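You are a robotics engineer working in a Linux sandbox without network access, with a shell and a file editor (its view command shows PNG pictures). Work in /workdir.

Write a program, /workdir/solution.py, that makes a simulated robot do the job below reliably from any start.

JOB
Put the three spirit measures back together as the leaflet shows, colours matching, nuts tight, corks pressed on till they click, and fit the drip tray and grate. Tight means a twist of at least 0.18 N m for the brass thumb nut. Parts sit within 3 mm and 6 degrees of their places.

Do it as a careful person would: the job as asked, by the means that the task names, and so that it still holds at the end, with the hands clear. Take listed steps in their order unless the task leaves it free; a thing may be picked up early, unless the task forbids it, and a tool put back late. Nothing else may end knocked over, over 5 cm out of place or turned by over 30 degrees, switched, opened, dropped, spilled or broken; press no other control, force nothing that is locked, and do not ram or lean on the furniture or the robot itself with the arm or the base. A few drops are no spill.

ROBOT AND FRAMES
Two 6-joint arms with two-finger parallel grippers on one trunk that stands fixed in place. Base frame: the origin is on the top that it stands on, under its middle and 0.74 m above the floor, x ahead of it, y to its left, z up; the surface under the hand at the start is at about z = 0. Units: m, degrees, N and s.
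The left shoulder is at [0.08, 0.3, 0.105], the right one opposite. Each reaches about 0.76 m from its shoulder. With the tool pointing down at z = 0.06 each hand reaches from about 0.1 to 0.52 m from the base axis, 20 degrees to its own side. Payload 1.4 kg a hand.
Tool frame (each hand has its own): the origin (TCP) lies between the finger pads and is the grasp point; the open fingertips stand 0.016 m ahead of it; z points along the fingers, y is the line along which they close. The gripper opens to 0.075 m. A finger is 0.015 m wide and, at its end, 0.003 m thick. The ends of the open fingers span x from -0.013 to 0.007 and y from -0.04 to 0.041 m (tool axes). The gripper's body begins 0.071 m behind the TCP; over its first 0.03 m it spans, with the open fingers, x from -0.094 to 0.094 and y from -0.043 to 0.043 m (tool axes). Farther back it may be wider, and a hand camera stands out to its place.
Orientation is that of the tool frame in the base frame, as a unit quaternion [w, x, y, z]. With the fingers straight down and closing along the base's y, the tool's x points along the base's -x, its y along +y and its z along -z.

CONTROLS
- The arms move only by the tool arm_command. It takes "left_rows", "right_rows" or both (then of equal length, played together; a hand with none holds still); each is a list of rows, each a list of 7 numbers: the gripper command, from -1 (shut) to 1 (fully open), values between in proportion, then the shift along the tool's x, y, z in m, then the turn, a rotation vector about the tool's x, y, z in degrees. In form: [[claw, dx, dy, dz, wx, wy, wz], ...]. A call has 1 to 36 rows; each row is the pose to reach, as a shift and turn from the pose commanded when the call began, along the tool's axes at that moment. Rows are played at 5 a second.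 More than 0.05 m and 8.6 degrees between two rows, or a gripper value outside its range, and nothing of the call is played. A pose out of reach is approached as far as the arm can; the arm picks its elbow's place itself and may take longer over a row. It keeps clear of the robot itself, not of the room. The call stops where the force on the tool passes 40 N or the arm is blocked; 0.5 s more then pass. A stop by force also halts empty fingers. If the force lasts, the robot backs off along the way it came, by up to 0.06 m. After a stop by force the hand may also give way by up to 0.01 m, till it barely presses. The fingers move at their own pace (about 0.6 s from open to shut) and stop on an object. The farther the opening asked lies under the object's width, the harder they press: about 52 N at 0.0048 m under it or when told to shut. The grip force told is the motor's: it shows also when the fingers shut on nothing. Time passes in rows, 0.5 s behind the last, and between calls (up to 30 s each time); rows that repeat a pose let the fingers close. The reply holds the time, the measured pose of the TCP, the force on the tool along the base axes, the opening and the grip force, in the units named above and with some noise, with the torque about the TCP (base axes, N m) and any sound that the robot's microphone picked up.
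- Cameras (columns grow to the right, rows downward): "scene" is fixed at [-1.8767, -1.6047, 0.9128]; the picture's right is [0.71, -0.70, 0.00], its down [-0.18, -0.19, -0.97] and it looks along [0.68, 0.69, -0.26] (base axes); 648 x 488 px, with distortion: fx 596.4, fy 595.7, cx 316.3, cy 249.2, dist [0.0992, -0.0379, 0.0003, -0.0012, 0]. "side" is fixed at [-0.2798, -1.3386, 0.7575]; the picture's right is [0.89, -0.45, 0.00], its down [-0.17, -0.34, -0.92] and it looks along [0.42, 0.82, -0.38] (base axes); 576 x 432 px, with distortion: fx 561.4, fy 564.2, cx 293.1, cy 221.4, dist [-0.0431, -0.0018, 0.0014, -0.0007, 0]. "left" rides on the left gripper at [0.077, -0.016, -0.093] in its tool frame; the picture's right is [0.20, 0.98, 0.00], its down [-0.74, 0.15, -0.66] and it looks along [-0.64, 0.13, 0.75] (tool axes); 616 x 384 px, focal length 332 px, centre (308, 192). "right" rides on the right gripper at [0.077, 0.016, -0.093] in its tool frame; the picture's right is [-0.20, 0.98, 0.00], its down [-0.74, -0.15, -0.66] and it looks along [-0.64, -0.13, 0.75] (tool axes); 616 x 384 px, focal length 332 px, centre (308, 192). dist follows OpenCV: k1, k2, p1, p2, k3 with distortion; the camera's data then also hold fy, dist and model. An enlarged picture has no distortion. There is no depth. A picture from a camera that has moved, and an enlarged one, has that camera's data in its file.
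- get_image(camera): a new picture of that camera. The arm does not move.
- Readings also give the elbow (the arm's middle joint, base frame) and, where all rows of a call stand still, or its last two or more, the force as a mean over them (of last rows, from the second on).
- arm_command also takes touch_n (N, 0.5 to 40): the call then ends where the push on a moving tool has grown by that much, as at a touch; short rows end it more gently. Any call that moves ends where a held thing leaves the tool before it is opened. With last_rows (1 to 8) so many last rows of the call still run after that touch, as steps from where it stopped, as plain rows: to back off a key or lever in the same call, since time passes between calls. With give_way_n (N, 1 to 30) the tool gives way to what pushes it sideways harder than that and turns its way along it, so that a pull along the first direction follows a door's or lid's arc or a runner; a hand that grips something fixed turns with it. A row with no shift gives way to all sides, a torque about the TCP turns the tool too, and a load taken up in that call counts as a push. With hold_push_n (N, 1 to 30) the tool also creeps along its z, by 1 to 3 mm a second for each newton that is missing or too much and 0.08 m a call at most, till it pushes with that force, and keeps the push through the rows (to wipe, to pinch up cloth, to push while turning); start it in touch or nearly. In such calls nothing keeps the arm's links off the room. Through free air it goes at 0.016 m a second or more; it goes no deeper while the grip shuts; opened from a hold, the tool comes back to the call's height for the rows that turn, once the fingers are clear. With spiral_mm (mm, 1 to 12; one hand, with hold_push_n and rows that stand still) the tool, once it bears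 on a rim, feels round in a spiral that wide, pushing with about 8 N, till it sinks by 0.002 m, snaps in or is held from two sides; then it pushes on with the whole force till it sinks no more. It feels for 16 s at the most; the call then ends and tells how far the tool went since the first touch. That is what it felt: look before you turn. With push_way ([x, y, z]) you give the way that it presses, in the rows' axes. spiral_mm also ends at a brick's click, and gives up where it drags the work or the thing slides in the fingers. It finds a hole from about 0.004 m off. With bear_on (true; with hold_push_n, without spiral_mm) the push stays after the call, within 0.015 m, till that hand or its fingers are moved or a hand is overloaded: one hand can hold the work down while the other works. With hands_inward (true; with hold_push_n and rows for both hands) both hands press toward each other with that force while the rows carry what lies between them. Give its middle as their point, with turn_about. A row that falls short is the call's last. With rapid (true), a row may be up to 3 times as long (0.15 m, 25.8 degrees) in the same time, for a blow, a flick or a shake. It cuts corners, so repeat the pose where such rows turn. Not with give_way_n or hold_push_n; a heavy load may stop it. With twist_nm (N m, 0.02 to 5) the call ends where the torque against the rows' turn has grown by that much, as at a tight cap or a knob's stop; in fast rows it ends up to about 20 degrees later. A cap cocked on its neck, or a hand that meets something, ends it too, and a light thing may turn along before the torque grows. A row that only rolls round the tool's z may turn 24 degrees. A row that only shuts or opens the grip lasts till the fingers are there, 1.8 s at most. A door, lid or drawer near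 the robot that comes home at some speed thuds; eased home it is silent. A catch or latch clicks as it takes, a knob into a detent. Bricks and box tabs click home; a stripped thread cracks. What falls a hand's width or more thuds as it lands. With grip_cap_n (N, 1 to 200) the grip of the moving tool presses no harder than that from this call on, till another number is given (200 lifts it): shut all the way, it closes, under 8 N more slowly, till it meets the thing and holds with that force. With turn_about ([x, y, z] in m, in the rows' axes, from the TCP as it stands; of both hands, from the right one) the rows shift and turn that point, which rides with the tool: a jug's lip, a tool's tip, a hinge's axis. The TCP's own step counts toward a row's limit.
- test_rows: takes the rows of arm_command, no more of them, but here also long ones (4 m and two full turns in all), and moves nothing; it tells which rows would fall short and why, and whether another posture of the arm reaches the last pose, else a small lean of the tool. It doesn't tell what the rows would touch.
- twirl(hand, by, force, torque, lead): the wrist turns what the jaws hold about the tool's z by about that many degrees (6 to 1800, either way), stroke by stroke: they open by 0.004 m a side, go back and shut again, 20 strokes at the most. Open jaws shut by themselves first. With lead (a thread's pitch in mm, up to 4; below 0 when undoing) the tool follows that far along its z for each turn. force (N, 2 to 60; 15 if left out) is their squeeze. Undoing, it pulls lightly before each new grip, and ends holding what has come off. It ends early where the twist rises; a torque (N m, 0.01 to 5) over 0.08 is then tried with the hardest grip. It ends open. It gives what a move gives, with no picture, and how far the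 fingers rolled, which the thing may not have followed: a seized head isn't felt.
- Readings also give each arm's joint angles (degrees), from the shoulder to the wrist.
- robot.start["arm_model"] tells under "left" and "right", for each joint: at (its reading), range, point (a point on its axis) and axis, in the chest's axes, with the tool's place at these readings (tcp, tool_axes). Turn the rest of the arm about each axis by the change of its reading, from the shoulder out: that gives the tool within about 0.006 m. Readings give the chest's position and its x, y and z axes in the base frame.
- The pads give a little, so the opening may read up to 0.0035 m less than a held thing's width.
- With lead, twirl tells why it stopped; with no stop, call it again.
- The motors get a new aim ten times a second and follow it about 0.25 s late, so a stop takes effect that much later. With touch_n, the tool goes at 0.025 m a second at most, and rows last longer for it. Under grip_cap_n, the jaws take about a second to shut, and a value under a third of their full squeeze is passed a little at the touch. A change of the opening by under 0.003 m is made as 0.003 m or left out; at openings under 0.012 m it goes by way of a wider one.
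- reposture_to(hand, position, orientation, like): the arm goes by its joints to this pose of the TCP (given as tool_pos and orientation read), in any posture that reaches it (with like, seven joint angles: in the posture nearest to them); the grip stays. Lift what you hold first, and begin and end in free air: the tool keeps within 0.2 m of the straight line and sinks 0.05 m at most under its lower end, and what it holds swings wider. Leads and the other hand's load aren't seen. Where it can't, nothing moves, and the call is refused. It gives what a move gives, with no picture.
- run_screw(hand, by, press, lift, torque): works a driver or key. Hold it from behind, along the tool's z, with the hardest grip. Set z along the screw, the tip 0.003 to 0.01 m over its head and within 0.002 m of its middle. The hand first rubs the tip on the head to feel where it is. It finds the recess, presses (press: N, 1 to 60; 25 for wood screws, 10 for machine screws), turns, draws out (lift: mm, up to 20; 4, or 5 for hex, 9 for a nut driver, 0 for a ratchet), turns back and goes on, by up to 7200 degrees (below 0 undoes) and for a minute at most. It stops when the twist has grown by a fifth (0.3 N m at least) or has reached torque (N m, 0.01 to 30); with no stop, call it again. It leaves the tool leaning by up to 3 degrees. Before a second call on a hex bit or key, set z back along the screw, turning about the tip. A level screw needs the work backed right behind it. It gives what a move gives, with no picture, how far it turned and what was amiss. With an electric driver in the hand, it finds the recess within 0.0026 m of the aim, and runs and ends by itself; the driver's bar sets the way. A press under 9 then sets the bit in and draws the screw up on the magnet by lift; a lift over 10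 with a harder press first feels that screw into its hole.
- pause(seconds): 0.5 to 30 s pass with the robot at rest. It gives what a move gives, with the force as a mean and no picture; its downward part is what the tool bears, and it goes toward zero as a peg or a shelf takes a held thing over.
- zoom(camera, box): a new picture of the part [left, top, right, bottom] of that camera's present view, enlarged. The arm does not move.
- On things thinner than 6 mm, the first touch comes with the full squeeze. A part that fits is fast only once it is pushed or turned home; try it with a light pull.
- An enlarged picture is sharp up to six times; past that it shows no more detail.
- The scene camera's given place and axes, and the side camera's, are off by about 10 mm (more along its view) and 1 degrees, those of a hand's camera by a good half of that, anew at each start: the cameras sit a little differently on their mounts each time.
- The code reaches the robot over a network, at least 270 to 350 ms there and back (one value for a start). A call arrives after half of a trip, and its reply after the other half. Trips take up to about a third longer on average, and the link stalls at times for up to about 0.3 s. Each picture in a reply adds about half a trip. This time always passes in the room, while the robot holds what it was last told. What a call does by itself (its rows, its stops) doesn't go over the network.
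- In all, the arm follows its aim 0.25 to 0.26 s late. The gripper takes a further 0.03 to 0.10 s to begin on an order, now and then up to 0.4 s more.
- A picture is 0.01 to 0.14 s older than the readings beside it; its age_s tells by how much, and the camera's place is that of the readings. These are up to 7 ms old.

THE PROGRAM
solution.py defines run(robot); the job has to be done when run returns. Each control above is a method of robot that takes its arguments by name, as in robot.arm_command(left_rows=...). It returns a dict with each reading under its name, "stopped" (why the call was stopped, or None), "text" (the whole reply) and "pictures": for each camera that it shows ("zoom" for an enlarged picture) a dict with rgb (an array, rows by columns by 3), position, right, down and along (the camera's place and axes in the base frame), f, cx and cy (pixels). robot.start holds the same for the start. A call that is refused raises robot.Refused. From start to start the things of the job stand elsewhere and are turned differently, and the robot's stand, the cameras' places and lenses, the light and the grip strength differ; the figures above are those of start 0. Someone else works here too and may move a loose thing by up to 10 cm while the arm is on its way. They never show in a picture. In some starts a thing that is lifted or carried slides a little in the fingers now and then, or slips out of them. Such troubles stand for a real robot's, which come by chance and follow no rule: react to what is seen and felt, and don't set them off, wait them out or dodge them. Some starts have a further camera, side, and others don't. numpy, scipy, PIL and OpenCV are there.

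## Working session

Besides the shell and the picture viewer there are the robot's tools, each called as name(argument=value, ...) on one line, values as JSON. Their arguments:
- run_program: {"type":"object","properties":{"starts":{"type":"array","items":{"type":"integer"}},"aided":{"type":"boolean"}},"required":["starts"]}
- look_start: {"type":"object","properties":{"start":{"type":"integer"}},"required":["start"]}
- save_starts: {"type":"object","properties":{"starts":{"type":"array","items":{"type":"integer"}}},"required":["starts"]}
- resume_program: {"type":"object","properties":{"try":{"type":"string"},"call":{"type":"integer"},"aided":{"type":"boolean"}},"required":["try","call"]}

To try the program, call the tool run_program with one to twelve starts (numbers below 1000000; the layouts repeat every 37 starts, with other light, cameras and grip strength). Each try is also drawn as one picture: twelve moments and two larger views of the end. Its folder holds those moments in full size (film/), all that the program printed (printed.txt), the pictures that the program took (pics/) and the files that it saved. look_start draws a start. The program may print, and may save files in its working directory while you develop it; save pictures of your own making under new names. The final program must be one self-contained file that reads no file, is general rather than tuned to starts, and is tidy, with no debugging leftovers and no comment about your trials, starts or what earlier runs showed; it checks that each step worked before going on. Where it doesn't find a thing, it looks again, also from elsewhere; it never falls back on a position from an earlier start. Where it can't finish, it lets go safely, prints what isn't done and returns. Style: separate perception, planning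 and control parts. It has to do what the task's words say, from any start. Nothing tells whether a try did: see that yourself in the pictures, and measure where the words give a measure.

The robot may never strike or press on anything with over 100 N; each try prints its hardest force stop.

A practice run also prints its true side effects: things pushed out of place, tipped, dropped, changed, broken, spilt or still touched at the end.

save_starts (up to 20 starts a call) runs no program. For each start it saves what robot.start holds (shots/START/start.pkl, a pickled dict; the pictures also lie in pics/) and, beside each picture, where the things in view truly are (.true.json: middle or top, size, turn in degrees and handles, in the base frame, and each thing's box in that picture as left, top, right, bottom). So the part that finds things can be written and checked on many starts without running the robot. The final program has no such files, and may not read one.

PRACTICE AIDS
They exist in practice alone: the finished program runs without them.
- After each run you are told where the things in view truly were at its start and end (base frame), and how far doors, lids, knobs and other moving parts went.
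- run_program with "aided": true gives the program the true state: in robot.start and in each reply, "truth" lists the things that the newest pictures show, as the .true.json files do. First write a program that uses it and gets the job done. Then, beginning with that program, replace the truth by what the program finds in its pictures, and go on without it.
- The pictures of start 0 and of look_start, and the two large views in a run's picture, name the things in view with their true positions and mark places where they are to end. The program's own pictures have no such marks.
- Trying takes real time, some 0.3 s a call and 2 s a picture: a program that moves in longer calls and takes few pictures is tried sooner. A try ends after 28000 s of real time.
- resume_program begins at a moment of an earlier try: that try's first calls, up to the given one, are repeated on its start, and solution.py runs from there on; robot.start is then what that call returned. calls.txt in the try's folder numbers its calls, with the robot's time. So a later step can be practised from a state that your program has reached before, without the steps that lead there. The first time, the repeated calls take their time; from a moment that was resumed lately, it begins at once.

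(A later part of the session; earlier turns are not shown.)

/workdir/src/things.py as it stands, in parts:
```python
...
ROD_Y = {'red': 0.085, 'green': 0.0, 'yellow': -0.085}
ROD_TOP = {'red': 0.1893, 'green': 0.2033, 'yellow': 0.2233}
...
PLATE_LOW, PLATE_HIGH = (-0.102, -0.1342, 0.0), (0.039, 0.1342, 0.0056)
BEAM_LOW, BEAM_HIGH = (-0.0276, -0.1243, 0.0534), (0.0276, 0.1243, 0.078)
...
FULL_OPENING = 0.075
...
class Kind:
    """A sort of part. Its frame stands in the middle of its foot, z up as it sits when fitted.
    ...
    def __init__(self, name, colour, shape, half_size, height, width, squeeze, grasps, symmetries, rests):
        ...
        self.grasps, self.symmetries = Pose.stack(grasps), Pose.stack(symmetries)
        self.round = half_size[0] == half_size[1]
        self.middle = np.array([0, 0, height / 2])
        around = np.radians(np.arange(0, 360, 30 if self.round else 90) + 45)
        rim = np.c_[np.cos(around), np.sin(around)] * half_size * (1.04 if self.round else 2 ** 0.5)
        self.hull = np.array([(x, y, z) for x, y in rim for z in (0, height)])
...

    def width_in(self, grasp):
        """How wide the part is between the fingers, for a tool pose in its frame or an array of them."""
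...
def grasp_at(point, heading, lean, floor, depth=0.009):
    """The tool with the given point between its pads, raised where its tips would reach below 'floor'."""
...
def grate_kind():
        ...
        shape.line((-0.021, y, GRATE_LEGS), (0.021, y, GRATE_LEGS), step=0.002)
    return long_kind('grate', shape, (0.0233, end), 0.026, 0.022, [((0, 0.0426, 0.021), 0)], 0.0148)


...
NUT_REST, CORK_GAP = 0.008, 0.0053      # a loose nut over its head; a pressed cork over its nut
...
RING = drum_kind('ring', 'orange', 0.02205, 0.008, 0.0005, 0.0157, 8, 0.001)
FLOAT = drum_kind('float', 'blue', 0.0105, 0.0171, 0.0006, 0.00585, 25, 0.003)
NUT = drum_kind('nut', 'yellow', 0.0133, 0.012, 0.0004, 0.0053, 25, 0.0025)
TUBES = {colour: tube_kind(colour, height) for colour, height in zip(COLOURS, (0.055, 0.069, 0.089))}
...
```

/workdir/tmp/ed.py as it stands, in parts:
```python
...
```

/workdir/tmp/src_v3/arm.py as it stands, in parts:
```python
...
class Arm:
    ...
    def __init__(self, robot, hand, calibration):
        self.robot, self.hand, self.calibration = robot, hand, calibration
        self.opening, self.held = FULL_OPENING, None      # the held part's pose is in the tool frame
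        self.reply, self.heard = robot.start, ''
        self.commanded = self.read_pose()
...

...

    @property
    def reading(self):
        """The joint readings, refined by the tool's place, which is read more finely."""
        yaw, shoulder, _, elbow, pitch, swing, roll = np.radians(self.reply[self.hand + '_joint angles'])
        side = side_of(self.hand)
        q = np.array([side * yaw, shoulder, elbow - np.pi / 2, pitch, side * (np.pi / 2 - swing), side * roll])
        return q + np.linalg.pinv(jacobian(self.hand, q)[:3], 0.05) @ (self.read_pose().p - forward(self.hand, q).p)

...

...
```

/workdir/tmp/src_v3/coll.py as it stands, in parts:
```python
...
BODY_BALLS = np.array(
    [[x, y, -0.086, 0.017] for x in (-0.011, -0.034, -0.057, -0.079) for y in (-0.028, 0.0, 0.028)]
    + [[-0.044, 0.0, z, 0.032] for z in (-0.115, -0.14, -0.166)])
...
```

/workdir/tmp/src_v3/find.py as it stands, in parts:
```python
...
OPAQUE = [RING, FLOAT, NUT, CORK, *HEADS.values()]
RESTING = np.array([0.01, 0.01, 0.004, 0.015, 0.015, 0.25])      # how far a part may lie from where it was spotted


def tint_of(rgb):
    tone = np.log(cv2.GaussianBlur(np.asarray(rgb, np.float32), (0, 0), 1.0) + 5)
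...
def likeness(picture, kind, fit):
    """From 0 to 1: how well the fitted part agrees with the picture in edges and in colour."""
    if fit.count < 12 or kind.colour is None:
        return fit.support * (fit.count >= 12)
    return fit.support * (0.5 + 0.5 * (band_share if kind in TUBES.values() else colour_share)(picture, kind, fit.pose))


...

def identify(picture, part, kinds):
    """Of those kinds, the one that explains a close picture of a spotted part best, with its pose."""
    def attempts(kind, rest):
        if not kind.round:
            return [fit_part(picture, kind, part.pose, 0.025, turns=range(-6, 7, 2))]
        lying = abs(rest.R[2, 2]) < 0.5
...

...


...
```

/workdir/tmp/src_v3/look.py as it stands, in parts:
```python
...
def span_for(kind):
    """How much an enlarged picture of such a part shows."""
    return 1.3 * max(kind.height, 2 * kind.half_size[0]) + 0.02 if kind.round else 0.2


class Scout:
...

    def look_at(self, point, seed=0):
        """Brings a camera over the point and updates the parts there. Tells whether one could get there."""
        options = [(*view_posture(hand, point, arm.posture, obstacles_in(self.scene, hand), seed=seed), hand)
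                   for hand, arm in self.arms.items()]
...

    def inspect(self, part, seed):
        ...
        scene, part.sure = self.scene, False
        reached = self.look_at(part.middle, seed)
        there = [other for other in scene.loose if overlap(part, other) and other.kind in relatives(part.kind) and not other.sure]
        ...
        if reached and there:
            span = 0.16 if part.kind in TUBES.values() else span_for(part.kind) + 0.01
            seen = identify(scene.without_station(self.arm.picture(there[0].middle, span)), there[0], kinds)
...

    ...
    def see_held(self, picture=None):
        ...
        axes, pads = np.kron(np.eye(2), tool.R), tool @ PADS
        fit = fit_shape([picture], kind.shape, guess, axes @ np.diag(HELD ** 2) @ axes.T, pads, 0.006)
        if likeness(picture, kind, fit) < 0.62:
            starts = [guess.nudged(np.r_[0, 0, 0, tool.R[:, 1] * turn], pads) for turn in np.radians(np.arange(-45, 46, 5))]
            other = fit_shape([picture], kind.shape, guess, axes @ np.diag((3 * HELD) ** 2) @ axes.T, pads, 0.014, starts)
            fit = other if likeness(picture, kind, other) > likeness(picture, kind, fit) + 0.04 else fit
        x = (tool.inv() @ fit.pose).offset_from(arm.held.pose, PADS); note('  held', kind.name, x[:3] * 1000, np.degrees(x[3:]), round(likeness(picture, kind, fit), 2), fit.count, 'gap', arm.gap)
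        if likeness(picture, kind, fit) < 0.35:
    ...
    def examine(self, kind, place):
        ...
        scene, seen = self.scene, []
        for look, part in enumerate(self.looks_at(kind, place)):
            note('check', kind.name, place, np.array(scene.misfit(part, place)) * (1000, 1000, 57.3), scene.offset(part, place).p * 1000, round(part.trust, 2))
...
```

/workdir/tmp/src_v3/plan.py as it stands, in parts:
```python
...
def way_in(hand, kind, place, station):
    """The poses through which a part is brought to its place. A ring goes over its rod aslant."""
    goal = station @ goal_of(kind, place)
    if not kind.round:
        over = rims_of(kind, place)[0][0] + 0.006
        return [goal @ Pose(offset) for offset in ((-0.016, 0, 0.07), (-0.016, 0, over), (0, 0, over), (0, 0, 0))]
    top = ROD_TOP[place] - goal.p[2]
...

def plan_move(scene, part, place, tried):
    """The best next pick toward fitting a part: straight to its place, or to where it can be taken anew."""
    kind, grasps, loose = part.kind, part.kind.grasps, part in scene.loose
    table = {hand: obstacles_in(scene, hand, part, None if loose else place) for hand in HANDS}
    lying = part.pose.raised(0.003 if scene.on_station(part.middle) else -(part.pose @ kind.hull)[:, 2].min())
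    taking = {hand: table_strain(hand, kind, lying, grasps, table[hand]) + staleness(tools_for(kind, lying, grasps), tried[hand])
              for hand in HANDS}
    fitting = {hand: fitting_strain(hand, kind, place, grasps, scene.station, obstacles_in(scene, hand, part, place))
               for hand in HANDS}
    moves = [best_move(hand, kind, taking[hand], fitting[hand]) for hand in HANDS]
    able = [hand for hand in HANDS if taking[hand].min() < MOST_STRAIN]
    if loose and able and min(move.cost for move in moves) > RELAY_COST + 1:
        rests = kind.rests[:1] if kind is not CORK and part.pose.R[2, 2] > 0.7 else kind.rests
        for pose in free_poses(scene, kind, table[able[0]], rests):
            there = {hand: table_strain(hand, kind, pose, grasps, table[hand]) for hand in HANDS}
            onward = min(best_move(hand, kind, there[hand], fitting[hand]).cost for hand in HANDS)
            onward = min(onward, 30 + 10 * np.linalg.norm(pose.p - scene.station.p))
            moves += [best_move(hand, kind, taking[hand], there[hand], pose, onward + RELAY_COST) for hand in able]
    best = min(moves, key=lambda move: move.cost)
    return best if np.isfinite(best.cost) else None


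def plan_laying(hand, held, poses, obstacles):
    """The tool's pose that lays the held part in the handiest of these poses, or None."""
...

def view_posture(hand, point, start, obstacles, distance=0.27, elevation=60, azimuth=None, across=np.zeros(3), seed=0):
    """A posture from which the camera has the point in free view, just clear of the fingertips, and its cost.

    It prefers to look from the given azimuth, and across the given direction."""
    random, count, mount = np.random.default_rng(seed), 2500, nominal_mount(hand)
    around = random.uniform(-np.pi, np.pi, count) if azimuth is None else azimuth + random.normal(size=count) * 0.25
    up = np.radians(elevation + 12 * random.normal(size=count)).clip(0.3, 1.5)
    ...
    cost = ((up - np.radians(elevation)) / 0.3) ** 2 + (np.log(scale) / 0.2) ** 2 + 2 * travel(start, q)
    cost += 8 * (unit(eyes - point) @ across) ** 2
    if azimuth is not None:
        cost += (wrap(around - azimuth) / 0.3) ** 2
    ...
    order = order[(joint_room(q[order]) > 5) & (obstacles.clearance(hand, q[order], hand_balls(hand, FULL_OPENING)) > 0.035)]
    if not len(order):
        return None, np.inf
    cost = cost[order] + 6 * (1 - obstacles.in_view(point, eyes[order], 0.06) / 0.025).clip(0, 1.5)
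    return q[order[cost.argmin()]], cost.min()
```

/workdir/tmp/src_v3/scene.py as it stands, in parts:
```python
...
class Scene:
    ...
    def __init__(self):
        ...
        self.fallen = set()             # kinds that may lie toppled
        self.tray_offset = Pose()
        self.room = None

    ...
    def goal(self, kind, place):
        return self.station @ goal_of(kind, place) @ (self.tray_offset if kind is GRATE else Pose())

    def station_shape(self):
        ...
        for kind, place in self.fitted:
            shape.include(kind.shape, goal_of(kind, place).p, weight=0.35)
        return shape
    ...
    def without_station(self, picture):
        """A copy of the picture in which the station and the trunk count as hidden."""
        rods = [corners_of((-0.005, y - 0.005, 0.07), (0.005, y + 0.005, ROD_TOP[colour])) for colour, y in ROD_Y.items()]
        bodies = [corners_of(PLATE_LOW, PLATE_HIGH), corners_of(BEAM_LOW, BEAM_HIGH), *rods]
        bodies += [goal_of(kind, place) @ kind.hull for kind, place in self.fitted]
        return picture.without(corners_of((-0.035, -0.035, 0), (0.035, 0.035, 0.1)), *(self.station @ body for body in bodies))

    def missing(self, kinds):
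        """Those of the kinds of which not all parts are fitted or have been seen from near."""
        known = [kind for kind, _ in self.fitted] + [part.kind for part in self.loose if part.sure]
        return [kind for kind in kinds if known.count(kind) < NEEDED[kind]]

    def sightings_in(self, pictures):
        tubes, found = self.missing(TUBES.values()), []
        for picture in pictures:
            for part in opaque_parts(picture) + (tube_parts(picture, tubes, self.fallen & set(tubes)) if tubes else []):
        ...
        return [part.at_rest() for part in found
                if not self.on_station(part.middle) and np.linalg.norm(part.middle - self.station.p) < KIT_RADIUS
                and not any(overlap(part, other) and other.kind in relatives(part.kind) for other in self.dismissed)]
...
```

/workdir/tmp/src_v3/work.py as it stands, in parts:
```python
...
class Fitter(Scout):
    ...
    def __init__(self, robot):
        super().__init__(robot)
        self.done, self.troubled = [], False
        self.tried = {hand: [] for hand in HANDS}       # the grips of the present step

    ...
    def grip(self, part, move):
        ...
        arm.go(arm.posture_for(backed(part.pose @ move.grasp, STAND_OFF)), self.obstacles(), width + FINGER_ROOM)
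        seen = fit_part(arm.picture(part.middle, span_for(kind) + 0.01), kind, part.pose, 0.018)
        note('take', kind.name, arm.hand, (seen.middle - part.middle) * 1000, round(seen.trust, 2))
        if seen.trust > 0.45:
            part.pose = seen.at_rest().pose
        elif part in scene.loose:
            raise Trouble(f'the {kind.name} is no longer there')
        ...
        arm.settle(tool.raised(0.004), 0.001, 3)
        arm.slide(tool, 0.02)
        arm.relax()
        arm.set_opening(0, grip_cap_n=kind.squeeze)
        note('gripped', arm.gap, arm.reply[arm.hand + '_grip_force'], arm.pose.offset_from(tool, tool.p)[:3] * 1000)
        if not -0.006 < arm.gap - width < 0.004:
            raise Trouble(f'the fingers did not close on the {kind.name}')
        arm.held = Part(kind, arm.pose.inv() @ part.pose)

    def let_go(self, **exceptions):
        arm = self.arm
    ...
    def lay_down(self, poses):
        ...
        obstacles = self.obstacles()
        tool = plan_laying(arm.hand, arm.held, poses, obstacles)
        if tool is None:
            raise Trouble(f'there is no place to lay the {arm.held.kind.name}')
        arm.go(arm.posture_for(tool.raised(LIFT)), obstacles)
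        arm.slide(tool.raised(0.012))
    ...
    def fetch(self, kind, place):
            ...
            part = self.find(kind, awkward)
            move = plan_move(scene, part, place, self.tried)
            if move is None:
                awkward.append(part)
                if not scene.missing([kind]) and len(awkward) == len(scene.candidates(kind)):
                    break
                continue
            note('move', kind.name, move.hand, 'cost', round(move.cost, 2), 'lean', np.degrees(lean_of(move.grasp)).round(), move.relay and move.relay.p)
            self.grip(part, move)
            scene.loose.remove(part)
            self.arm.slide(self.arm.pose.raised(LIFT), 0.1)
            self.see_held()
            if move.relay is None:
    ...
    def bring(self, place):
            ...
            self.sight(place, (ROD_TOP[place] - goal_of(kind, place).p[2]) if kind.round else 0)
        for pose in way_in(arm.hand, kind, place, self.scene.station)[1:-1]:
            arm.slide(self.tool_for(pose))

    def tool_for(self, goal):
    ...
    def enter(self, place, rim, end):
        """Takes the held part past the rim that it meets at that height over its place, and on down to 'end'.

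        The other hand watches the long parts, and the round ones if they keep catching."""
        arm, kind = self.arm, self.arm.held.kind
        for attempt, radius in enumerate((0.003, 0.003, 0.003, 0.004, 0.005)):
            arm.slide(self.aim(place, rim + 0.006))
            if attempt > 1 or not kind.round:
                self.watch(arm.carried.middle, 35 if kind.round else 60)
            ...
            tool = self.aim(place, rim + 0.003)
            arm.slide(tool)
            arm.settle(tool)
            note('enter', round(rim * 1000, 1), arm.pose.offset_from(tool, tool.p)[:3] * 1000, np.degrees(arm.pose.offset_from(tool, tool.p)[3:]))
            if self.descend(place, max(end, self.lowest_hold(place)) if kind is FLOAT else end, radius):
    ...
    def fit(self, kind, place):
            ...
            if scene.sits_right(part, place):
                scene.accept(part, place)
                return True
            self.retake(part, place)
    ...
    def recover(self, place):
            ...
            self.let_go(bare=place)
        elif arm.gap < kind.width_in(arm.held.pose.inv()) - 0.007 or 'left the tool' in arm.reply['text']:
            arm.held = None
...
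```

```bash
cd /workdir; cp -r src tmp/src_v4; cat > tmp/e30.py <<'E'
from ed import ed
ed('things',
"""    holds = [((-0.026, along, 0.013), np.pi / 2) for along in np.arange(-3, 4) * 0.025]…def grate_kind""",
"""    return long_kind('tray', shape, (x, y), top, (-0.026, 0.075, 0.013), 0.0065)


""",
"""def long_kind(name, shape, half_size, height, width, holds, floor):…def tray_kind""",
'''def long_kind(name, shape, half_size, height, hold, floor):
    """It is pinched by a thin lengthwise wall, at the point 'hold' or at its like near the other end."""
    grasps = [grasp_at(np.multiply(hold, (1, end, 1)), heading, lean, floor) for end in (1, -1)
              for heading in (np.pi / 2, -np.pi / 2) for lean in np.radians(np.arange(-60, 61, 5))]
    return Kind(name, None, shape, half_size, height, 0.003, 200, grasps, [Pose(), Pose(R=about(2, np.pi))], [Pose()])


''',
"long_kind('grate', shape, (0.0233, end), 0.026, 0.022, [((0, 0.0426, 0.021), 0)], 0.0148)","long_kind('grate', shape, (0.0233, end), 0.026, (0, 0.0426, 0.021), 0.0158)",
"""        self.round = half_size[0] == half_size[1]
""","""        self.round = half_size[0] == half_size[1]
        self.reversible = len(rests) == 2
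        self.turned_over = Pose((0, 0, height), about(1, np.pi))
""")
ed('coll',"for y in (-0.028, 0.0, 0.028)]","for y in (-0.026, 0.0, 0.026)]")
ed('find',
"""RESTING = np.array([0.01, 0.01, 0.004, 0.015, 0.015, 0.25])      # how far a part may lie from where it was spotted
""","""RESTING = np.array([0.01, 0.01, 0.004, 0.015, 0.015, 0.25])      # how far a part may lie from where it was spotted
LONG_RESTING = np.array([0.008, 0.012, 0.004, 0.012, 0.03, 0.04])   # the same for a long part, along its own axes
LONG_LEFT = np.array([0.005, 0.008, 0.004, 0.02, 0.1, 0.025])       # and from the place where it was left
""",
"""    @property
    def upright(self):""","""    @property
    def length(self):
        \"\"\"The direction of a long part; zero for a round one.\"\"\"
        return self.pose.R[:, 1] * (not self.kind.round)

    @property
    def upright(self):""",
"""    if fit.count < 12 or kind.colour is None:
        return fit.support * (fit.count >= 12)
""","""    if fit.count < 12:
        return 0.0
    if not kind.round:
        lengthwise = fit.pose.R[:, 1]
        return fit.support * min(1.0, 0.0007 ** 2 * lengthwise @ fit.information[:3, :3] @ lengthwise)
""",
"""def identify(picture, part, kinds):""",'''def seek_long(pictures, kind, pose, spread, reach=0.025):
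    """The long part near that pose; it is sought in the first picture and then fitted to them all."""
    axes = np.kron(np.eye(2), pose.R)
    fit = seek_shape(pictures, kind.shape, pose, axes @ covariance_of(spread) @ axes.T, pose @ kind.middle, reach)
    return Part(kind, fit.pose, likeness(pictures[0], kind, fit))


def identify(picture, part, kinds):''',
"return [fit_part(picture, kind, part.pose, 0.025, turns=range(-6, 7, 2))]","return [seek_long([picture], kind, part.pose, LONG_RESTING)]",
"""    \"\"\"The part that has been left at its goal, or hangs over it, up to so high and perhaps askew.\"\"\"…    options = []""",
"""    \"\"\"The round part that has been left at its goal, or hangs over it, up to so high and perhaps askew.\"\"\"
""",
"""        for starts in ([level], askew if kind.round else…            options.append""",
"""        for starts in ([level], askew):
            fit = fit_shape([picture], kind.shape, level, [0.003, 0.003, 0.01, 0.2, 0.2, 0.05], middle, 0.008, starts, 0.0012)
""")
ed('scene',
"        self.tray_offset = Pose()\n","",
"        return self.station @ goal_of(kind, place) @ (self.tray_offset if kind is GRATE else Pose())","        return self.station @ goal_of(kind, place)",
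"weight=0.35)","weight=0.35 * kind.round)",
"""        \"\"\"A copy of the picture in which the station and the trunk count as hidden.\"\"\"…    def missing""",
'''        """A copy of the picture in which the station and the trunk count as hidden.

        Once a part has fallen, the station's plate counts as a piece of the table."""
        rods = [corners_of((-0.005, y - 0.005, 0.07), (0.005, y + 0.005, ROD_TOP[colour])) for colour, y in ROD_Y.items()]
        bodies = [corners_of(BEAM_LOW, BEAM_HIGH), *rods] + [goal_of(kind, place) @ kind.hull for kind, place in self.fitted]
        picture = picture.without(corners_of((-0.035, -0.035, 0), (0.035, 0.035, 0.1)), *(self.station @ body for body in bodies))
        covered = picture.without(self.station @ corners_of(PLATE_LOW, PLATE_HIGH))
        if not any(kind.round for kind in self.fallen):
            return covered
        plate = (covered.blocked > picture.blocked) & (np.linalg.norm(picture.tint - GREY, axis=2) < 0.2)
        picture.tint = picture.tint * ~plate[..., None]
        return picture

''',
"""                if not self.on_station(part.middle) and np.linalg.norm(part.middle - self.station.p) < KIT_RADIUS""",
"""                if (part.kind in self.fallen or not self.on_station(part.middle))
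                and np.linalg.norm(part.middle - self.station.p) < KIT_RADIUS""",
"""        \"\"\"How far a part is from its place: sideways and in height (m), and how much it is tilted (radians).\"\"\"…    def sits_right""",
'''        """How far a part is from its place: sideways and, at its highest, in height (m); and its tilt (radians)."""
        offset, middle = self.offset(part, place), part.kind.middle
        points = middle[None] if part.kind.round else part.kind.hull[::2]
        return (np.linalg.norm((offset @ middle - middle)[:2]), (offset @ points - points)[:, 2].max(),
                np.arccos(offset.R[2, 2].clip(-1, 1)))

''',
"""        return aside < 0.0032 and -0.004 < over < 0.003 + spare and tilt < np.radians(9 if spare else 6)…""",
"""        return (aside < (0.0032 if part.kind.round else 0.0027) and -0.004 < over < 0.003 + spare
                and tilt < np.radians(9 if spare else 6))
""")
ed('plan',
"""        over = rims_of(kind, place)[0][0] + 0.006
        return [goal @ Pose(offset) for offset in ((-0.016, 0, 0.07), (-0.016, 0, over), (0, 0, over), (0, 0, 0))]""",
"""        before, over = (-0.015, 0.014) if kind is TRAY else (-0.011, 0.021)
        return [goal @ Pose(offset) for offset in ((before, 0, 0.07), (before, 0, over), (0, 0, over), (0, 0, 0))]""",
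'''"""The poses through which a part is brought to its place. A ring goes over its rod aslant."""''',
'''"""The poses on a part's way to its place. A ring goes over its rod aslant, a long part in under the spouts."""''',
"""    table = {hand: obstacles_in(scene, hand, part, None if loose else place) for hand in HANDS}
    lying = part.pose.raised(0.003 if scene.on_station(part.middle) else -(part.pose @ kind.hull)[:, 2].min())
""","""    table = {hand: obstacles_in(scene, hand, part, 'front' if loose else place) for hand in HANDS}
    lying = part.pose.raised(0.003 if scene.on_station(part.middle) else -(part.pose @ kind.hull)[:, 2].min())
""",
"""def plan_laying(hand, held, poses, obstacles):""",'''def plan_nestling(scene, kind, place, level):
    """A function that gives the tool's pose for a long part that is shifted from its place and tipped forward.

    The end farther from the fingers is led a little lower, and farther to the back or front, so that it bears too."""
    goal = scene.goal(kind, place)
    along = (goal.inv() @ level.p)[1]

    def tool(back, aside, up, tipped):
        turn = np.sign(along) * 0.025, -0.1 * tipped, np.sign(along) * 3 * back
        return level.nudged(np.r_[goal.R @ (back, aside, up), goal.R @ turn], goal @ (-kind.half_size[0], along, 0))
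    return tool


def plan_laying(hand, held, poses, obstacles):''',
"""def view_posture(hand, point, start, obstacles, distance=0.27, elevation=60, azimuth=None, across=np.zeros(3), seed=0):…    random, count""",
'''def view_posture(hand, point, start, obstacles, distance=0.27, elevation=60, azimuth=None, across=np.zeros(3),
                 length=np.zeros(3), seed=0):
    """A posture from which the camera has the point in free view, just clear of the fingertips, and its cost.

    It prefers to look from the given azimuth and across the given direction, with 'length' level in the picture."""
''',
"np.random.default_rng(seed), 2500, nominal","np.random.default_rng(seed), 5000, nominal",
"""    cost += 8 * (unit(eyes - point) @ across) ** 2
""","""    cost += 8 * (unit(eyes - point) @ across) ** 2 + 40 * (R @ mount.R[:, 1] @ length) ** 2
""",
"""    order = np.argsort(np.where((joint_room(q) > 5) & (q[:, 2] > -1.1), cost, np.inf))[:200]…    if not len(order)""",
"""    possible, order = np.flatnonzero((joint_room(q) > 5) & (q[:, 2] > -1.1)), []
    for batch in np.array_split(possible[np.argsort(cost[possible])], 1 + len(possible) // 100):
        if len(order) < 60:
            order += list(batch[obstacles.clearance(hand, q[batch], hand_balls(hand, FULL_OPENING)) > 0.035])
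""",
"    if not len(order):\n        return None, np.inf\n    cost = cost[order]","    if not order:\n        return None, np.inf\n    cost = cost[order]")
ed('arm',
"""        self.opening, self.held = FULL_OPENING, None      # the held part's pose is in the tool frame
""","""        self.opening = FULL_OPENING
        self.held = self.taken = None       # the held part in the tool frame: as last seen, and as it was gripped
""")
ed('look',
"+ 0.02 if kind.round else 0.2","+ 0.02 if kind.round else 0.5",
"""    def view_from(self, point, distance, elevation, turn):…        if posture is not None:
            arm.go(posture, obstacles, FULL_OPENING)""",
'''    def view_from(self, point, distance, elevation, turn, length=np.zeros(3)):
        """Brings the camera to see a point from that far and high, if it can.

        It looks from the arm's side, or from the station's front for a thing of some length, turned by so much."""
        arm, obstacles = self.arm, self.obstacles()
        side = -self.scene.station.R[:, 0] if length.any() else ARM_BASE[arm.hand] - point
        posture, cost = view_posture(arm.hand, point, arm.posture, obstacles, distance, elevation, heading_of(side) + turn, length=length)
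        note('view', arm.hand, turn, round(cost, 1))
''',
"def look_at(self, point, seed=0):","def look_at(self, point, seed=0, length=np.zeros(3)):",
"obstacles_in(self.scene, hand), seed=seed), hand)","obstacles_in(self.scene, hand), length=length, seed=seed), hand)",
"reached = self.look_at(part.middle, seed)","reached = self.look_at(part.middle, seed, part.length)",
"span = 0.16 if part.kind in TUBES.values() else span_for(part.kind) + 0.01","span = span_for(part.kind) + 0.01 if part.kind in OPAQUE else 0.16 if part.kind.round else 0.2",
"""        fit = fit_shape([picture], kind.shape, guess, axes @ np.diag(HELD ** 2) @ axes.T, pads, 0.006)
""","""        anchor = guess if kind.round else tool @ arm.taken.pose
        fit = fit_shape([picture], kind.shape, anchor, axes @ np.diag(HELD ** 2) @ axes.T, pads, 0.006, [guess])
""",
"other = fit_shape([picture], kind.shape, guess, axes","other = fit_shape([picture], kind.shape, anchor, axes",
"x = (tool.inv() @ fit.pose).offset_from(arm.held.pose, PADS);","x = (tool.inv() @ fit.pose).offset_from((arm.held if kind.round else arm.taken).pose, PADS);",
"""    def looks_at(self, kind, place):…    def examine""",
'''    def looks_at_round(self, kind, place):
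        """Yields the part that was left at its place, as it shows from where the hands are and then from elsewhere."""
        scene, height, highest = self.scene, NUT_REST * (kind is NUT), rims_of(kind, place)[0][0] + 0.012
        pictures = [self.picture_of_place(kind, place, height, aside=aside) for aside in (True, False)[int(self.other.parked):]]
        yield fit_part(pictures[0], kind, scene.goal(kind, place).raised(height), 0.012, SEATED, others=pictures[1:])
        for hand, turn in itertools.product((self.arm.hand, self.other.hand), (0.6, -0.6)):
            self.use(hand)
            if self.view_from(scene.goal(kind, place).raised(highest / 2) @ kind.middle, 0.2, 35, turn):
                picture = self.picture_of_place(kind, place, highest / 2, span_for(kind) + 0.04 + highest)
                yield seek_over(picture, kind, scene.goal(kind, place), highest)

    def looks_at_long(self, kind, place):
        """Yields the long part that was left at its place, each time from two views of all of it and of its ends."""
        scene, earlier = self.scene, []
        for hand, turn in itertools.product((self.arm.hand, self.other.hand), (0.65, -0.65)):
            arm, goal = self.use(hand), scene.goal(kind, place)
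            if self.view_from(goal @ kind.middle, 0.22, 52, turn, goal.R[:, 1]):
                pictures = [arm.picture()] + [arm.picture(goal @ (0, y, 0.01), 0.1) for y in (0.08, -0.08)]
                scene.locate_station([picture.without(goal @ TRAY.hull, grow=0.001) for picture in pictures], goal.p)
                scene.correct(pictures)
                if earlier:
                    yield seek_long(pictures + earlier, kind, scene.goal(kind, place), LONG_LEFT, 0.03)
                earlier = pictures

''',
"for look, part in enumerate(self.looks_at(kind, place)):","for look, part in enumerate((self.looks_at_round if kind.round else self.looks_at_long)(kind, place)):",
)
ed('work',
"""        self.done, self.troubled = [], False
""","""        self.done, self.troubled, self.origins = [], False, []      # origins: where the held part lay before
""",
"""        seen = fit_part(arm.picture(part.middle, span_for(kind) + 0.01), kind, part.pose, 0.018)
""","""        picture = arm.picture(part.middle, span_for(kind) + 0.01)
        seen = (fit_part(picture, kind, part.pose, 0.018) if kind.round
                else seek_long([picture], kind, part.pose, LONG_RESTING if part in scene.loose else LONG_LEFT / 2, 0.018))
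""",
"""            part.pose = seen.at_rest().pose
""","""            part.pose = Pose(seen.middle - seen.at_rest().pose.R @ kind.middle, seen.at_rest().pose.R)
""" if 0 else """            part.pose = seen.at_rest().pose
""",
"""        arm.slide(tool, 0.02)
        arm.relax()
        arm.set_opening(0, grip_cap_n=kind.squeeze)""","""        arm.slide(tool, 0.02)
        if arm.pose.p[2] > tool.p[2] + 0.009:
            raise Trouble(f'the fingers do not get down round the {kind.name}')
        arm.relax()
        arm.set_opening(0, grip_cap_n=kind.squeeze)""",
"""        if not -0.006 < arm.gap - width < 0.004:""","""        if not max(0.0008, width - 0.006) < arm.gap < width + 0.004:""",
"""        arm.held = Part(kind, arm.pose.inv() @ part.pose)

    def let_go""","""        off_middle = (arm.pose.inv() @ tool.p)[1]
        arm.held = arm.taken = Part(kind, Pose((0, -off_middle, 0)) @ arm.pose.inv() @ part.pose)

    def let_go""",
"""        tool = plan_laying(arm.hand, arm.held, poses, obstacles)
""","""        tool = plan_laying(arm.hand, arm.held, poses, obstacles)
        if tool is None:
            tool = plan_laying(arm.hand, arm.taken, self.origins + poses, obstacles)
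""",
"""            move = plan_move(scene, part, place, self.tried)
            if move is None:
                awkward""","""            move = plan_move(scene, part, place, self.tried)
            if kind.reversible and not part.upright and (move is None or move.relay):
                part.pose = part.pose @ kind.turned_over
                move = plan_move(scene, part, place, self.tried) or move
            if move is None:
                awkward""" if 0 else """            move = plan_move(scene, part, place, self.tried)
            if move is None:
                awkward""",
"""            scene.loose.remove(part)
""","""            scene.loose.remove(part)
            self.origins = [part.pose.raised(-(part.pose @ kind.hull)[:, 2].min())] * (not scene.on_station(part.middle))
""",
"""        for pose in way_in(arm.hand, kind, place, self.scene.station)[1:-1]:
            arm.slide(self.tool_for(pose))
""","""        self.reach(self.tool_for(way_in(arm.hand, kind, place, self.scene.station)[1]), place) if 0 else None
        if kind is RING or not kind.round:
            self.reach(self.tool_for(way_in(arm.hand, kind, place, self.scene.station)[1]), place)
        if not kind.round:
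            self.sight(place, 0)
            before, under = (self.tool_for(pose) for pose in way_in(arm.hand, kind, place, self.scene.station)[1:3])
            arm.settle(before, 0.0015)
            self.reach(under, place)
            note('under', arm.pose.offset_from(under, under.p)[:3] * 1000)

    def reach(self, tool, place):
        \"\"\"Slides the held part on at its place, unless it sits so askew that the arm would strike something.\"\"\"
        arm = self.arm
        if self.obstacles(bare=place).clearance(arm.hand, arm.posture_for(tool), hand_balls(arm.hand, arm.gap))[0] < -0.004:
            raise Trouble(f'the {arm.held.kind.name} sits too badly in the fingers')
        arm.slide(tool)
""".replace("        self.reach(self.tool_for(way_in(arm.hand, kind, place, self.scene.station)[1]), place) if 0 else None\n",""),
"""        pivot, sway = (tool @ self.arm.held.pose).p, 0 if self.arm.held.kind.round else 5…    def descend""",
'''        shares = np.linspace(0, 1, 30)[1:]
        self.arm.trace([tool.shifted(about(2, 6 * np.pi * share)[:, 0] * radius * np.sin(np.pi * share)) for share in shares])

    def nestle(self, place):
        """Works a long part in between its guides, and tells whether it seems to be down.

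        Its front edge goes down first, to and fro until both ends have dropped in, and forward against the guides."""
        arm, kind = self.arm, self.arm.held.kind
        tool = plan_nestling(self.scene, kind, place, self.aim(place, 0))
        across, along = (0.006, 0.01) if kind is TRAY else (0.0045, 0.008)
        arm.slide(tool(across, 0, 0.006, 1), 0.03)
        arm.slide(tool(across, 0, -0.007, 1), 0.02)
        up = arm.pose.p[2] - tool(across, 0, 0, 1).p[2] - 0.004
        note('  landed', round((up + 0.004) * 1000, 1), arm.force)
        way = np.array([(across, aside, up, 1) for aside in (0, along, 0, -along, 0)]
                       + [(-across, 0, up, 1), (-across, 0, up, 0), (0, 0, up, 0)])
        arm.trace([tool(*step) for a, b in zip(way, way[1:]) for step in np.linspace(a, b, 5)[1:]])
        note('  nestled', arm.pose.offset_from(tool(0, 0, 0, 0), arm.pose.p)[:3] * 1000, arm.force)
        self.sight(place, 0)
        miss = self.scene.offset(arm.carried, place) @ kind.middle - kind.middle
        note('  seated', miss * 1000, np.array(self.scene.misfit(arm.carried, place)) * (1000, 1000, 57.3))
        if miss[2] > 0.0035 or np.linalg.norm(miss[:2]) > 0.008:
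            return False
        arm.settle(self.aim(place, self.height(place)), 0.001, 2)
        return True

''',
"""        \"\"\"Takes the held part past the rim that…        arm, kind""",
'''        """Takes the held part past the rim that it meets at that height over its place, and on down to 'end'.

        If it keeps catching, the other hand watches."""
''',
"            if attempt > 1 or not kind.round:","            if attempt > 1:",
"""            arm.slide(tool)
            arm.settle(tool)
            note('enter'""","""            self.reach(tool, place)
            arm.settle(tool)
            note('enter'""",
"""            if self.descend(place, max(end, self.lowest_hold(place)) if kind is FLOAT else end, radius):…        raise Trouble(f'the {kind.name} does not go down into""",
"""            if not kind.round and end == 0:
                if self.nestle(place):
                    return
            elif self.descend(place, max(end, self.lowest_hold(place)) if kind is FLOAT else end, radius):
                if end > 0.002 or kind is CORK:
                    return
                self.sight(place, 0)
                note('seated', np.array(self.scene.misfit(arm.carried, place)) * (1000, 1000, 57.3), self.scene.offset(arm.carried, place).p * 1000)
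                if self.scene.misfit(arm.carried, place)[1] < end + 0.003:
                    return
""",
"                scene.accept(part, place)\n","",
"""        elif arm.gap < kind.width_in(arm.held.pose.inv()) - 0.007 or""","""        elif arm.gap < max(0.0008, kind.width_in(arm.held.pose.inv()) - 0.007) or""",
"""    def finish(self):…def run""",
'''    def set_down(self):
        """Lowers the held part until it meets something, and lets go of it there."""
        arm = self.arm
        for _ in range(8):
            if arm.slide(arm.pose.raised(-0.04), 0.025, touch_n=6):
                break
        self.let_go()

    def finish(self):
        """Leaves the hands empty and clear of the work, as far as that can be done."""
        place = STEPS[min(len(self.done), len(STEPS) - 1)][1]
        for action in (lambda: (self.arm.held or self.troubled) and self.recover(place), lambda: self.arm.held and self.set_down(),
                       lambda: self.park(self.other), lambda: self.park(self.arm)):
            try:
                action()
            except Trouble as trouble:
                print(f'While clearing the hands: {trouble}.')


''')
ed('plan',
"""def plan_move(scene, part, place, tried):
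    \"\"\"The best next pick toward fitting a part: straight to its place, or to where it can be taken anew.\"\"\"
""","""def plan_move(scene, part, place, tried):
    \"\"\"The best next pick toward fitting a part, or None. Either end of a toppled part may do as its top.\"\"\"
    ends = [Pose()] + [part.kind.turned_over] * (part.kind.reversible and not part.upright)
    moves = [(best_pick(scene, part, part.pose @ end, place, tried), end) for end in ends]
    move, end = min(moves, key=lambda pair: pair[0].cost)
    part.pose = part.pose @ end
    return move if np.isfinite(move.cost) else None


def best_pick(scene, part, pose, place, tried):
    \"\"\"For a part in that pose: straight to its place, or to where it can be taken anew.\"\"\"
""",
"lying = part.pose.raised(0.003 if scene.on_station(part.middle) else -(part.pose @ kind.hull)[:, 2].min())","lying = pose.raised(0.003 if scene.on_station(part.middle) else -(pose @ kind.hull)[:, 2].min())",
"""        rests = kind.rests[:1] if kind is not CORK and part.pose.R[2, 2] > 0.7 else kind.rests
        for pose in free_poses(scene, kind, table[able[0]], rests):
            there = {hand: table_strain(hand, kind, pose, grasps, table[hand]) for hand in HANDS}
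""","""        rests = kind.rests[:1] if kind is not CORK and pose.R[2, 2] > 0.7 else kind.rests
        for relay in free_poses(scene, kind, table[able[0]], rests):
            there = {hand: table_strain(hand, kind, relay, grasps, table[hand]) for hand in HANDS}
""",
"30 + 10 * np.linalg.norm(pose.p - scene.station.p))","30 + 10 * np.linalg.norm(relay.p - scene.station.p))",
"there[hand], pose, onward + RELAY_COST)","there[hand], relay, onward + RELAY_COST)",
"""    best = min(moves, key=lambda move: move.cost)
    return best if np.isfinite(best.cost) else None
""","""    return min(moves, key=lambda move: move.cost)
""")
E
cd tmp; python3 e30.py && python3 a.py tray grate
```

```text
_start0 [ 0.34 -0.15  0.  ] 1s tray:r1.9/35 grate:r4.3/0
start38 [ 0.35 -0.15 -0.01] 1s tray:r10.8/20R grate:r5.1/5R
start39 [ 0.36 -0.14  0.02] 1s tray:NONE[0.62 0.07] grate:r5.2/0R
start40 [ 0.36 -0.14  0.8 ] 1s tray:l2.6/45 grate:r5.0/5R
start41 [ 0.35  0.14 -0.  ] 0s tray:NONE[0.6  0.21] grate:r2.4/25
start42 [0.35 0.15 0.01] 0s tray:l1.7/40 grate:r2.9/35
start44 [0.29 0.1  0.  ] 0s tray:l1.4/25 grate:l2.3/25
start46 [ 0.35  0.14 -0.02] 0s tray:l1.4/30 grate:r2.6/25
```

```bash
cd /workdir/tmp; python3 - <<'E'
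from ed import ed
ed('plan',"""    table = {hand: obstacles_in(scene, hand, part, 'front' if loose else place) for hand in HANDS}
""","""    bare = place if not loose else 'front' if scene.on_station(part.middle) else None
    table = {hand: obstacles_in(scene, hand, part, bare) for hand in HANDS}
""")
E
cat > t1.py <<'E'
from sc import *
for run,S,W in scenes():
  if run[-2:] in ('39','41','38'):
    S.fitted=list(STEPS[:18]);S.loose=[p for p in S.loose if not p.kind.round]
    p=[p for p in S.loose if p.kind is TRAY][0];print(run,p.middle,np.degrees(heading_of(p.length)),[(q.kind.name,q.middle) for q in S.loose])
    lying=p.pose.raised(-(p.pose@TRAY.hull)[:,2].min())
    for hold,hs in [((-.026,a,.013),(np.pi/2,-np.pi/2)) for a in (-.095,-.075,-.05,0,.05,.075,.095)]+[((0,a,.013),(0,np.pi)) for a in (.1087,-.1087)]:
        G=Pose.stack([grasp_at(hold,h,l,.0065) for h in hs for l in np.radians(np.arange(-70,71,5))])
        print('  ',hold,[ (h,round(float(table_strain(h,TRAY,lying,G,obstacles_in(S,h,p)).min()),1)) for h in HANDS])
E
python3 t1.py; cd ..; grep -h "tray" runs/027_start41/notes.txt | head -5
```

```text
start38 [ 0.5688 -0.0071  0.0065] -145.61894853467365 [('grate', array([ 0.4472, -0.4297,  0.01  ])), ('tray', array([ 0.5688, -0.0071,  0.0065]))]
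   (-0.026, -0.095, 0.013) [('left', inf), ('right', inf)]
   (-0.026, -0.075, 0.013) [('left', inf), ('right', inf)]
   (-0.026, -0.05, 0.013) [('left', inf), ('right', 0.6)]
   (-0.026, 0, 0.013) [('left', 3.0), ('right', 0.1)]
   (-0.026, 0.05, 0.013) [('left', 68.5), ('right', 0.3)]
   (-0.026, 0.075, 0.013) [('left', 72.2), ('right', 6.4)]
   (-0.026, 0.095, 0.013) [('left', inf), ('right', inf)]
   (0, 0.1087, 0.013) [('left', 0.1), ('right', 32.6)]
   (0, -0.1087, 0.013) [('left', 0.1), ('right', 32.6)]
start39 [0.6176 0.0684 0.0058] -179.6477722230057 [('tray', array([0.6176, 0.0684, 0.0058])), ('grate', array([ 0.4518, -0.4797,  0.0133]))]
   (-0.026, -0.095, 0.013) [('left', 0.1), ('right', 0.7)]
   (-0.026, -0.075, 0.013) [('left', 0.1), ('right', inf)]
   (-0.026, -0.05, 0.013) [('left', 0.1), ('right', inf)]
   (-0.026, 0, 0.013) [('left', 0.2), ('right', inf)]
   (-0.026, 0.05, 0.013) [('left', 0.1), ('right', 0.6)]
   (-0.026, 0.075, 0.013) [('left', 0.1), ('right', 0.2)]
   (-0.026, 0.095, 0.013) [('left', 0.2), ('right', 0.2)]
   (0, 0.1087, 0.013) [('left', 0.2), ('right', 0.7)]
   (0, -0.1087, 0.013) [('left', 0.2), ('right', 0.7)]
start41 [0.6002 0.2137 0.0011] -96.377169533194 [('grate', array([ 0.455 , -0.1066,  0.0173])), ('tray', array([0.6002, 0.2137, 0.0011]))]
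   (-0.026, -0.095, 0.013) [('left', inf), ('right', inf)]
   (-0.026, -0.075, 0.013) [('left', inf), ('right', inf)]
   (-0.026, -0.05, 0.013) [('left', inf), ('right', inf)]
   (-0.026, 0, 0.013) [('left', inf), ('right', inf)]
   (-0.026, 0.05, 0.013) [('left', inf), ('right', inf)]
   (-0.026, 0.075, 0.013) [('left', inf), ('right', inf)]
   (-0.026, 0.095, 0.013) [('left', inf), ('right', inf)]
   (0, 0.1087, 0.013) [('left', 0.1), ('right', inf)]
   (0, -0.1087, 0.013) [('left', 0.1), ('right', inf)]
  69    loose ring[0.14 0.55]0.92 ring[0.41 0.1 ]0.93 nut[0.48 0.17]0.93 float[0.5  0.07]0.93 tray[0.6 0.2]0.50 float[0.29 0.35]0.95 float[0.26 0.3 ]0.94 grate[ 0.45 -0.1 ]0.87 yellow head[0.12 0.05]0.78 red head[ 0.3  -0.05]0.77 nut[ 0.09 -0.15]0.74 ring[0.19 0.37]0.74 nut[ 0.45 -0.26]0.73 cork[ 0.18 -0.15]0.72 cork[ 0.27 -0.15]0.69 cork[ 0.27 -0.26]0.68 ring[0.19 0.4 ]0.52 red tube[0.37 0.33]0.76 green tube[0.44 0.32]0.71 yellow tube[0.32 0.49]0.66
 120 inspect tray -> tray [0.606 0.167 0.01 ] [0. 0. 1.] 0.67
 120 move tray left cost 1.7 lean 30.0 None
 123 take tray left [12.  -5.6  3. ] 0.5
 133   held tray [ 2.2 -0.2 -0.3] [-0.1 35.2  1.5] 0.53 112 gap 0.0
```

```bash
cd /workdir/tmp; python3 - <<'E'
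from ed import ed
ed('things',
"    return long_kind('tray', shape, (x, y), top, (-0.026, 0.075, 0.013), 0.0065)",
"""    holds = [((-0.026, 0.075, 0.013), np.pi / 2), ((-0.026, 0.093, 0.013), np.pi / 2), ((0, 0.1087, 0.013), 0)]
    return long_kind('tray', shape, (x, y), top, holds, 0.0065)""",
"def long_kind(name, shape, half_size, height, hold, floor):…    return Kind(name, None",
'''def long_kind(name, shape, half_size, height, holds, floor):
    """Each hold is a point near one end and the heading of the thin wall that is pinched there; the other end has its like."""
    grasps = [grasp_at(np.multiply(point, (1, end, 1)), heading + turn, lean, floor) for point, heading in holds
              for end in (1, -1) for turn in (0, np.pi) for lean in np.radians(np.arange(-60, 61, 7.5))]
''',
"0.026, (0, 0.0426, 0.021), 0.0158)","0.026, [((0, 0.0426, 0.021), np.pi / 2)], 0.0158)")
ed('plan',"""    return strain(hand, stages + [backed(stages[0], 0.04)], obstacles, kind.width + (0.01 if kind.round else 0.006))
""","""    leverage = 0 if kind.round else 200 * ((grasps @ Pose(PADS)).p[:, 1].__abs__() - 0.075).clip(0)
    return leverage + strain(hand, stages + [backed(stages[0], 0.04)], obstacles, kind.width + (0.01 if kind.round else 0.006))
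""".replace("200 * ((grasps @ Pose(PADS)).p[:, 1].__abs__() - 0.075).clip(0)","5 * ((np.abs((grasps @ Pose(PADS)).p[:, 1]) - 0.075).clip(0) / 0.034) ** 2"))
ed('look',"PADS = np.array([-0.003, 0.0, 0.009])       # where the fingers hold a part (tool frame)\n","")
ed('things',"FULL_OPENING = 0.075\n","PADS = np.array([-0.003, 0.0, 0.009])       # where the fingers hold a part\nFULL_OPENING = 0.075\n")
E
cat > t1.py <<'E'
from sc import *
for run,S,W in scenes():
  if run[-2:] in ('39',):
    S.fitted=list(STEPS[:18]);S.loose=[p for p in S.loose if not p.kind.round]
    p=[p for p in S.loose if p.kind is TRAY][0]
    for h in HANDS:
        f=fitting_strain(h,TRAY,'front',TRAY.grasps,S.station,obstacles_in(S,h,p,'front'));print(h,f.min(0).reshape(-1,17).round(1))
    F=free_poses(S,TRAY,obstacles_in(S,'left',p),TRAY.rests);print(len(F),[f.p[:2] for f in F])
E
python3 t1.py; python3 a.py tray grate
```

```text
left [[  inf   inf   inf   inf   inf   inf   inf   inf   inf   inf   inf   inf   inf   inf   inf   inf   inf]
 [  inf   inf   inf   inf   inf   inf   inf   inf   8.    1.4   1.1   0.9   0.8   0.7   0.7   inf   inf]
 [  inf   inf   inf   inf   inf   inf   inf   inf   inf   inf   inf   inf   inf   inf   inf   inf   inf]
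 [  inf   inf   inf   inf   inf   inf   inf   inf   inf   inf   inf   inf   0.8   0.7   0.7   inf   inf]
 [  inf   inf   inf   inf   inf   inf   inf   inf   inf   inf   inf   inf   inf   inf   inf   inf   inf]
 [  inf   inf   inf   inf   inf   inf   inf   inf   4.1   2.8   2.5   2.3   2.2   2.1   2.1   inf   inf]
 [  inf   inf   inf   inf   inf   inf   inf   inf   inf   inf   inf   inf   inf   inf   inf   inf   inf]
 [  inf   inf   inf   inf   inf   inf   inf   inf   inf   inf   inf   inf   3.3   2.1   2.1   inf   inf]
 [  inf   inf   inf   inf   inf   inf   inf   inf   inf   inf   inf   inf   6.4   5.7   5.6   inf   inf]
 [  inf   inf   6.7   6.2   6.3   6.6 296.1   inf   inf   inf   inf   inf   inf   inf   inf   inf   inf]
 [  inf   inf   6.7   6.2   6.3   6.6 296.1   inf   inf   inf   inf   inf   inf   inf   inf   inf   inf]
 [  inf   inf   inf   inf   inf   inf   inf   inf   inf   inf   inf   inf   6.4   5.7   5.6   inf   inf]]
right [[  inf   inf   inf   inf   inf   inf   3.8   1.7   1.7   1.3   1.1   0.9   0.8   0.8   1.    inf   inf]
 [  inf   inf   inf   inf   inf   inf   inf   inf   inf   inf   inf   inf   inf   inf   inf   inf   inf]
 [  inf   inf   inf   9.6  16.3  13.7   1.4 154.7  49.8   1.3   inf   inf   inf   0.9   1.1   inf   inf]
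 [  inf   inf   1.6   1.1   1.1   1.2   1.3   1.5   inf   inf  48.    inf   inf   inf   inf   inf   inf]
 [  inf   inf   inf   inf   inf   inf  11.2   3.2   3.1   2.7   2.5   2.3   2.2   2.1   2.3   inf   inf]
 [  inf   inf   inf   inf   inf   inf   inf   inf   inf   inf   inf   inf   inf   inf   inf   inf   inf]
 [  inf   inf   inf  50.2   8.3   3.2   inf   inf   3.4   inf   inf   inf   2.3   2.3   4.9   inf   inf]
 [  inf   inf   3.1   2.5   2.5   2.6   2.7   2.9   7.7   inf   inf   inf   inf   inf   inf   inf   inf]
 [  inf   inf   inf   inf   inf   inf   inf   inf   inf   inf   inf   inf   6.3   5.6   5.6   inf   inf]
 [  inf   inf   8.    8.3  12.4   inf   inf   inf   inf   inf   inf   inf   6.4   5.8   inf   inf   inf]
 [  inf   inf   8.    8.3  12.4   inf   inf   inf   inf   inf   inf   inf   6.4   5.8   inf   inf   inf]
 [  inf   inf   inf   inf   inf   inf   inf   inf   inf   inf   inf   inf   6.3   5.6   5.6   inf   inf]]
25 [array([0.3 , 0.08]), array([0.3 , 0.08]), array([0.18, 0.04]), array([0.18, 0.04]), array([0.18, 0.04]), array([0.18, 0.04]), array([ 0.16, -0.02]), array([ 0.16, -0.02]), array([ 0.16, -0.02]), array([ 0.16, -0.02]), array([0.24, 0.08]), array([0.24, 0.08]), array([0.24, 0.08]), array([0.36, 0.08]), array([0.36, 0.08]), array([0.44, 0.06]), array([0.44, 0.06]), array([0.44, 0.06]), array([0.44, 0.06]), array([0.48, 0.  ]), array([0.48, 0.  ]), array([0.48, 0.  ]), array([ 0.16, -0.08]), array([ 0.16, -0.08]), array([ 0.16, -0.08])]
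_start0 [ 0.34 -0.15  0.  ] 0s tray:r2.9/38 grate:r3.1/23
start38 [ 0.35 -0.15 -0.01] 1s tray:l4.6/30R grate:r2.8/23
start39 [ 0.36 -0.14  0.02] 0s tray:NONE[0.62 0.07] grate:r2.9/23
start40 [ 0.36 -0.14  0.8 ] 1s tray:l2.6/45 grate:r5.1/8R
start41 [ 0.35  0.14 -0.  ] 2s tray:l4.6/30R grate:r2.8/23
start42 [0.35 0.15 0.01] 0s tray:l1.6/38 grate:r3.1/30
start44 [0.29 0.1  0.  ] 0s tray:l1.4/23 grate:r2.5/15
start46 [ 0.35  0.14 -0.02] 0s tray:l1.4/30 grate:r2.9/30
```

```bash
cd /workdir/tmp; cat > t1.py <<'E'
from sc import *
for run,S,W in scenes():
    print(run,len(S.loose),{k.name:sum(p.kind is k for p in S.loose) for k in NEEDED if sum(p.kind is k for p in S.loose)!=NEEDED[k]})
    if run[-2:] in ('39',):
        print([(p.kind.name,p.middle[:2].round(2).tolist(),round(p.trust,2)) for p in S.loose if p.middle[0]>.45])
E
python3 t1.py; cd ..; grep -h "loose" runs/027*/notes.txt | awk '{print gsub(/\]/,"]")}'; python3 - <<'E'
import json
T=json.load(open('/workdir/shots/2/pics/000_side.true.json'))
print([(t['name'],t.get('centre')) for t in T['things']])
E
```

```text
_start0 20 {}
start38 19 {'cork': 2}
start39 20 {'nut': 2, 'red tube': 2}
[('tray', [0.62, 0.07], np.float64(0.89)), ('grate', [0.45, -0.48], np.float64(0.87)), ('float', [0.51, 0.25], np.float64(0.71)), ('green head', [0.52, -0.14], np.float64(0.67)), ('float', [0.45, -0.06], np.float64(0.67)), ('nut', [0.52, -0.3], np.float64(0.66)), ('red tube', [0.51, 0.08], np.float64(0.37))]
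start40 19 {'float': 2}
start41 22 {'ring': 1, 'nut': 5, 'green tube': 3}
start42 22 {'nut': 5}
start44 22 {'float': 2, 'nut': 7, 'green tube': 0}
start46 22 {'nut': 5, 'red tube': 2, 'yellow tube': 0}
20
19
20
20
20
20
[('orange seal ring', [0.439, 0.233, 0.004]), ('blue float', [0.512, 0.235, 0.009]), ('red-banded sight tube', [0.176, -0.138, 0.028]), ('red measure head', [0.255, -0.342, 0.01]), ('orange seal ring', [0.154, 0.044, 0.004]), ('green-banded sight tube', [0.341, 0.092, 0.035]), ('green measure head', [0.5, -0.15, 0.01]), ('orange seal ring', [0.264, 0.055, 0.004]), ('blue float', [0.137, 0.107, 0.009]), ('yellow-banded sight tube', [0.351, 0.158, 0.045]), ('yellow measure head', [0.117, -0.49, 0.01]), ('black drip tray', [0.611, 0.056, 0.009]), ('steel drip grate', [0.435, -0.478, 0.013]), ('brass thumb nut', [0.282, -0.417, 0.006]), ('brass thumb nut', [0.426, -0.169, 0.006]), ('bottle cork', [0.347, -0.51, 0.012])]
```

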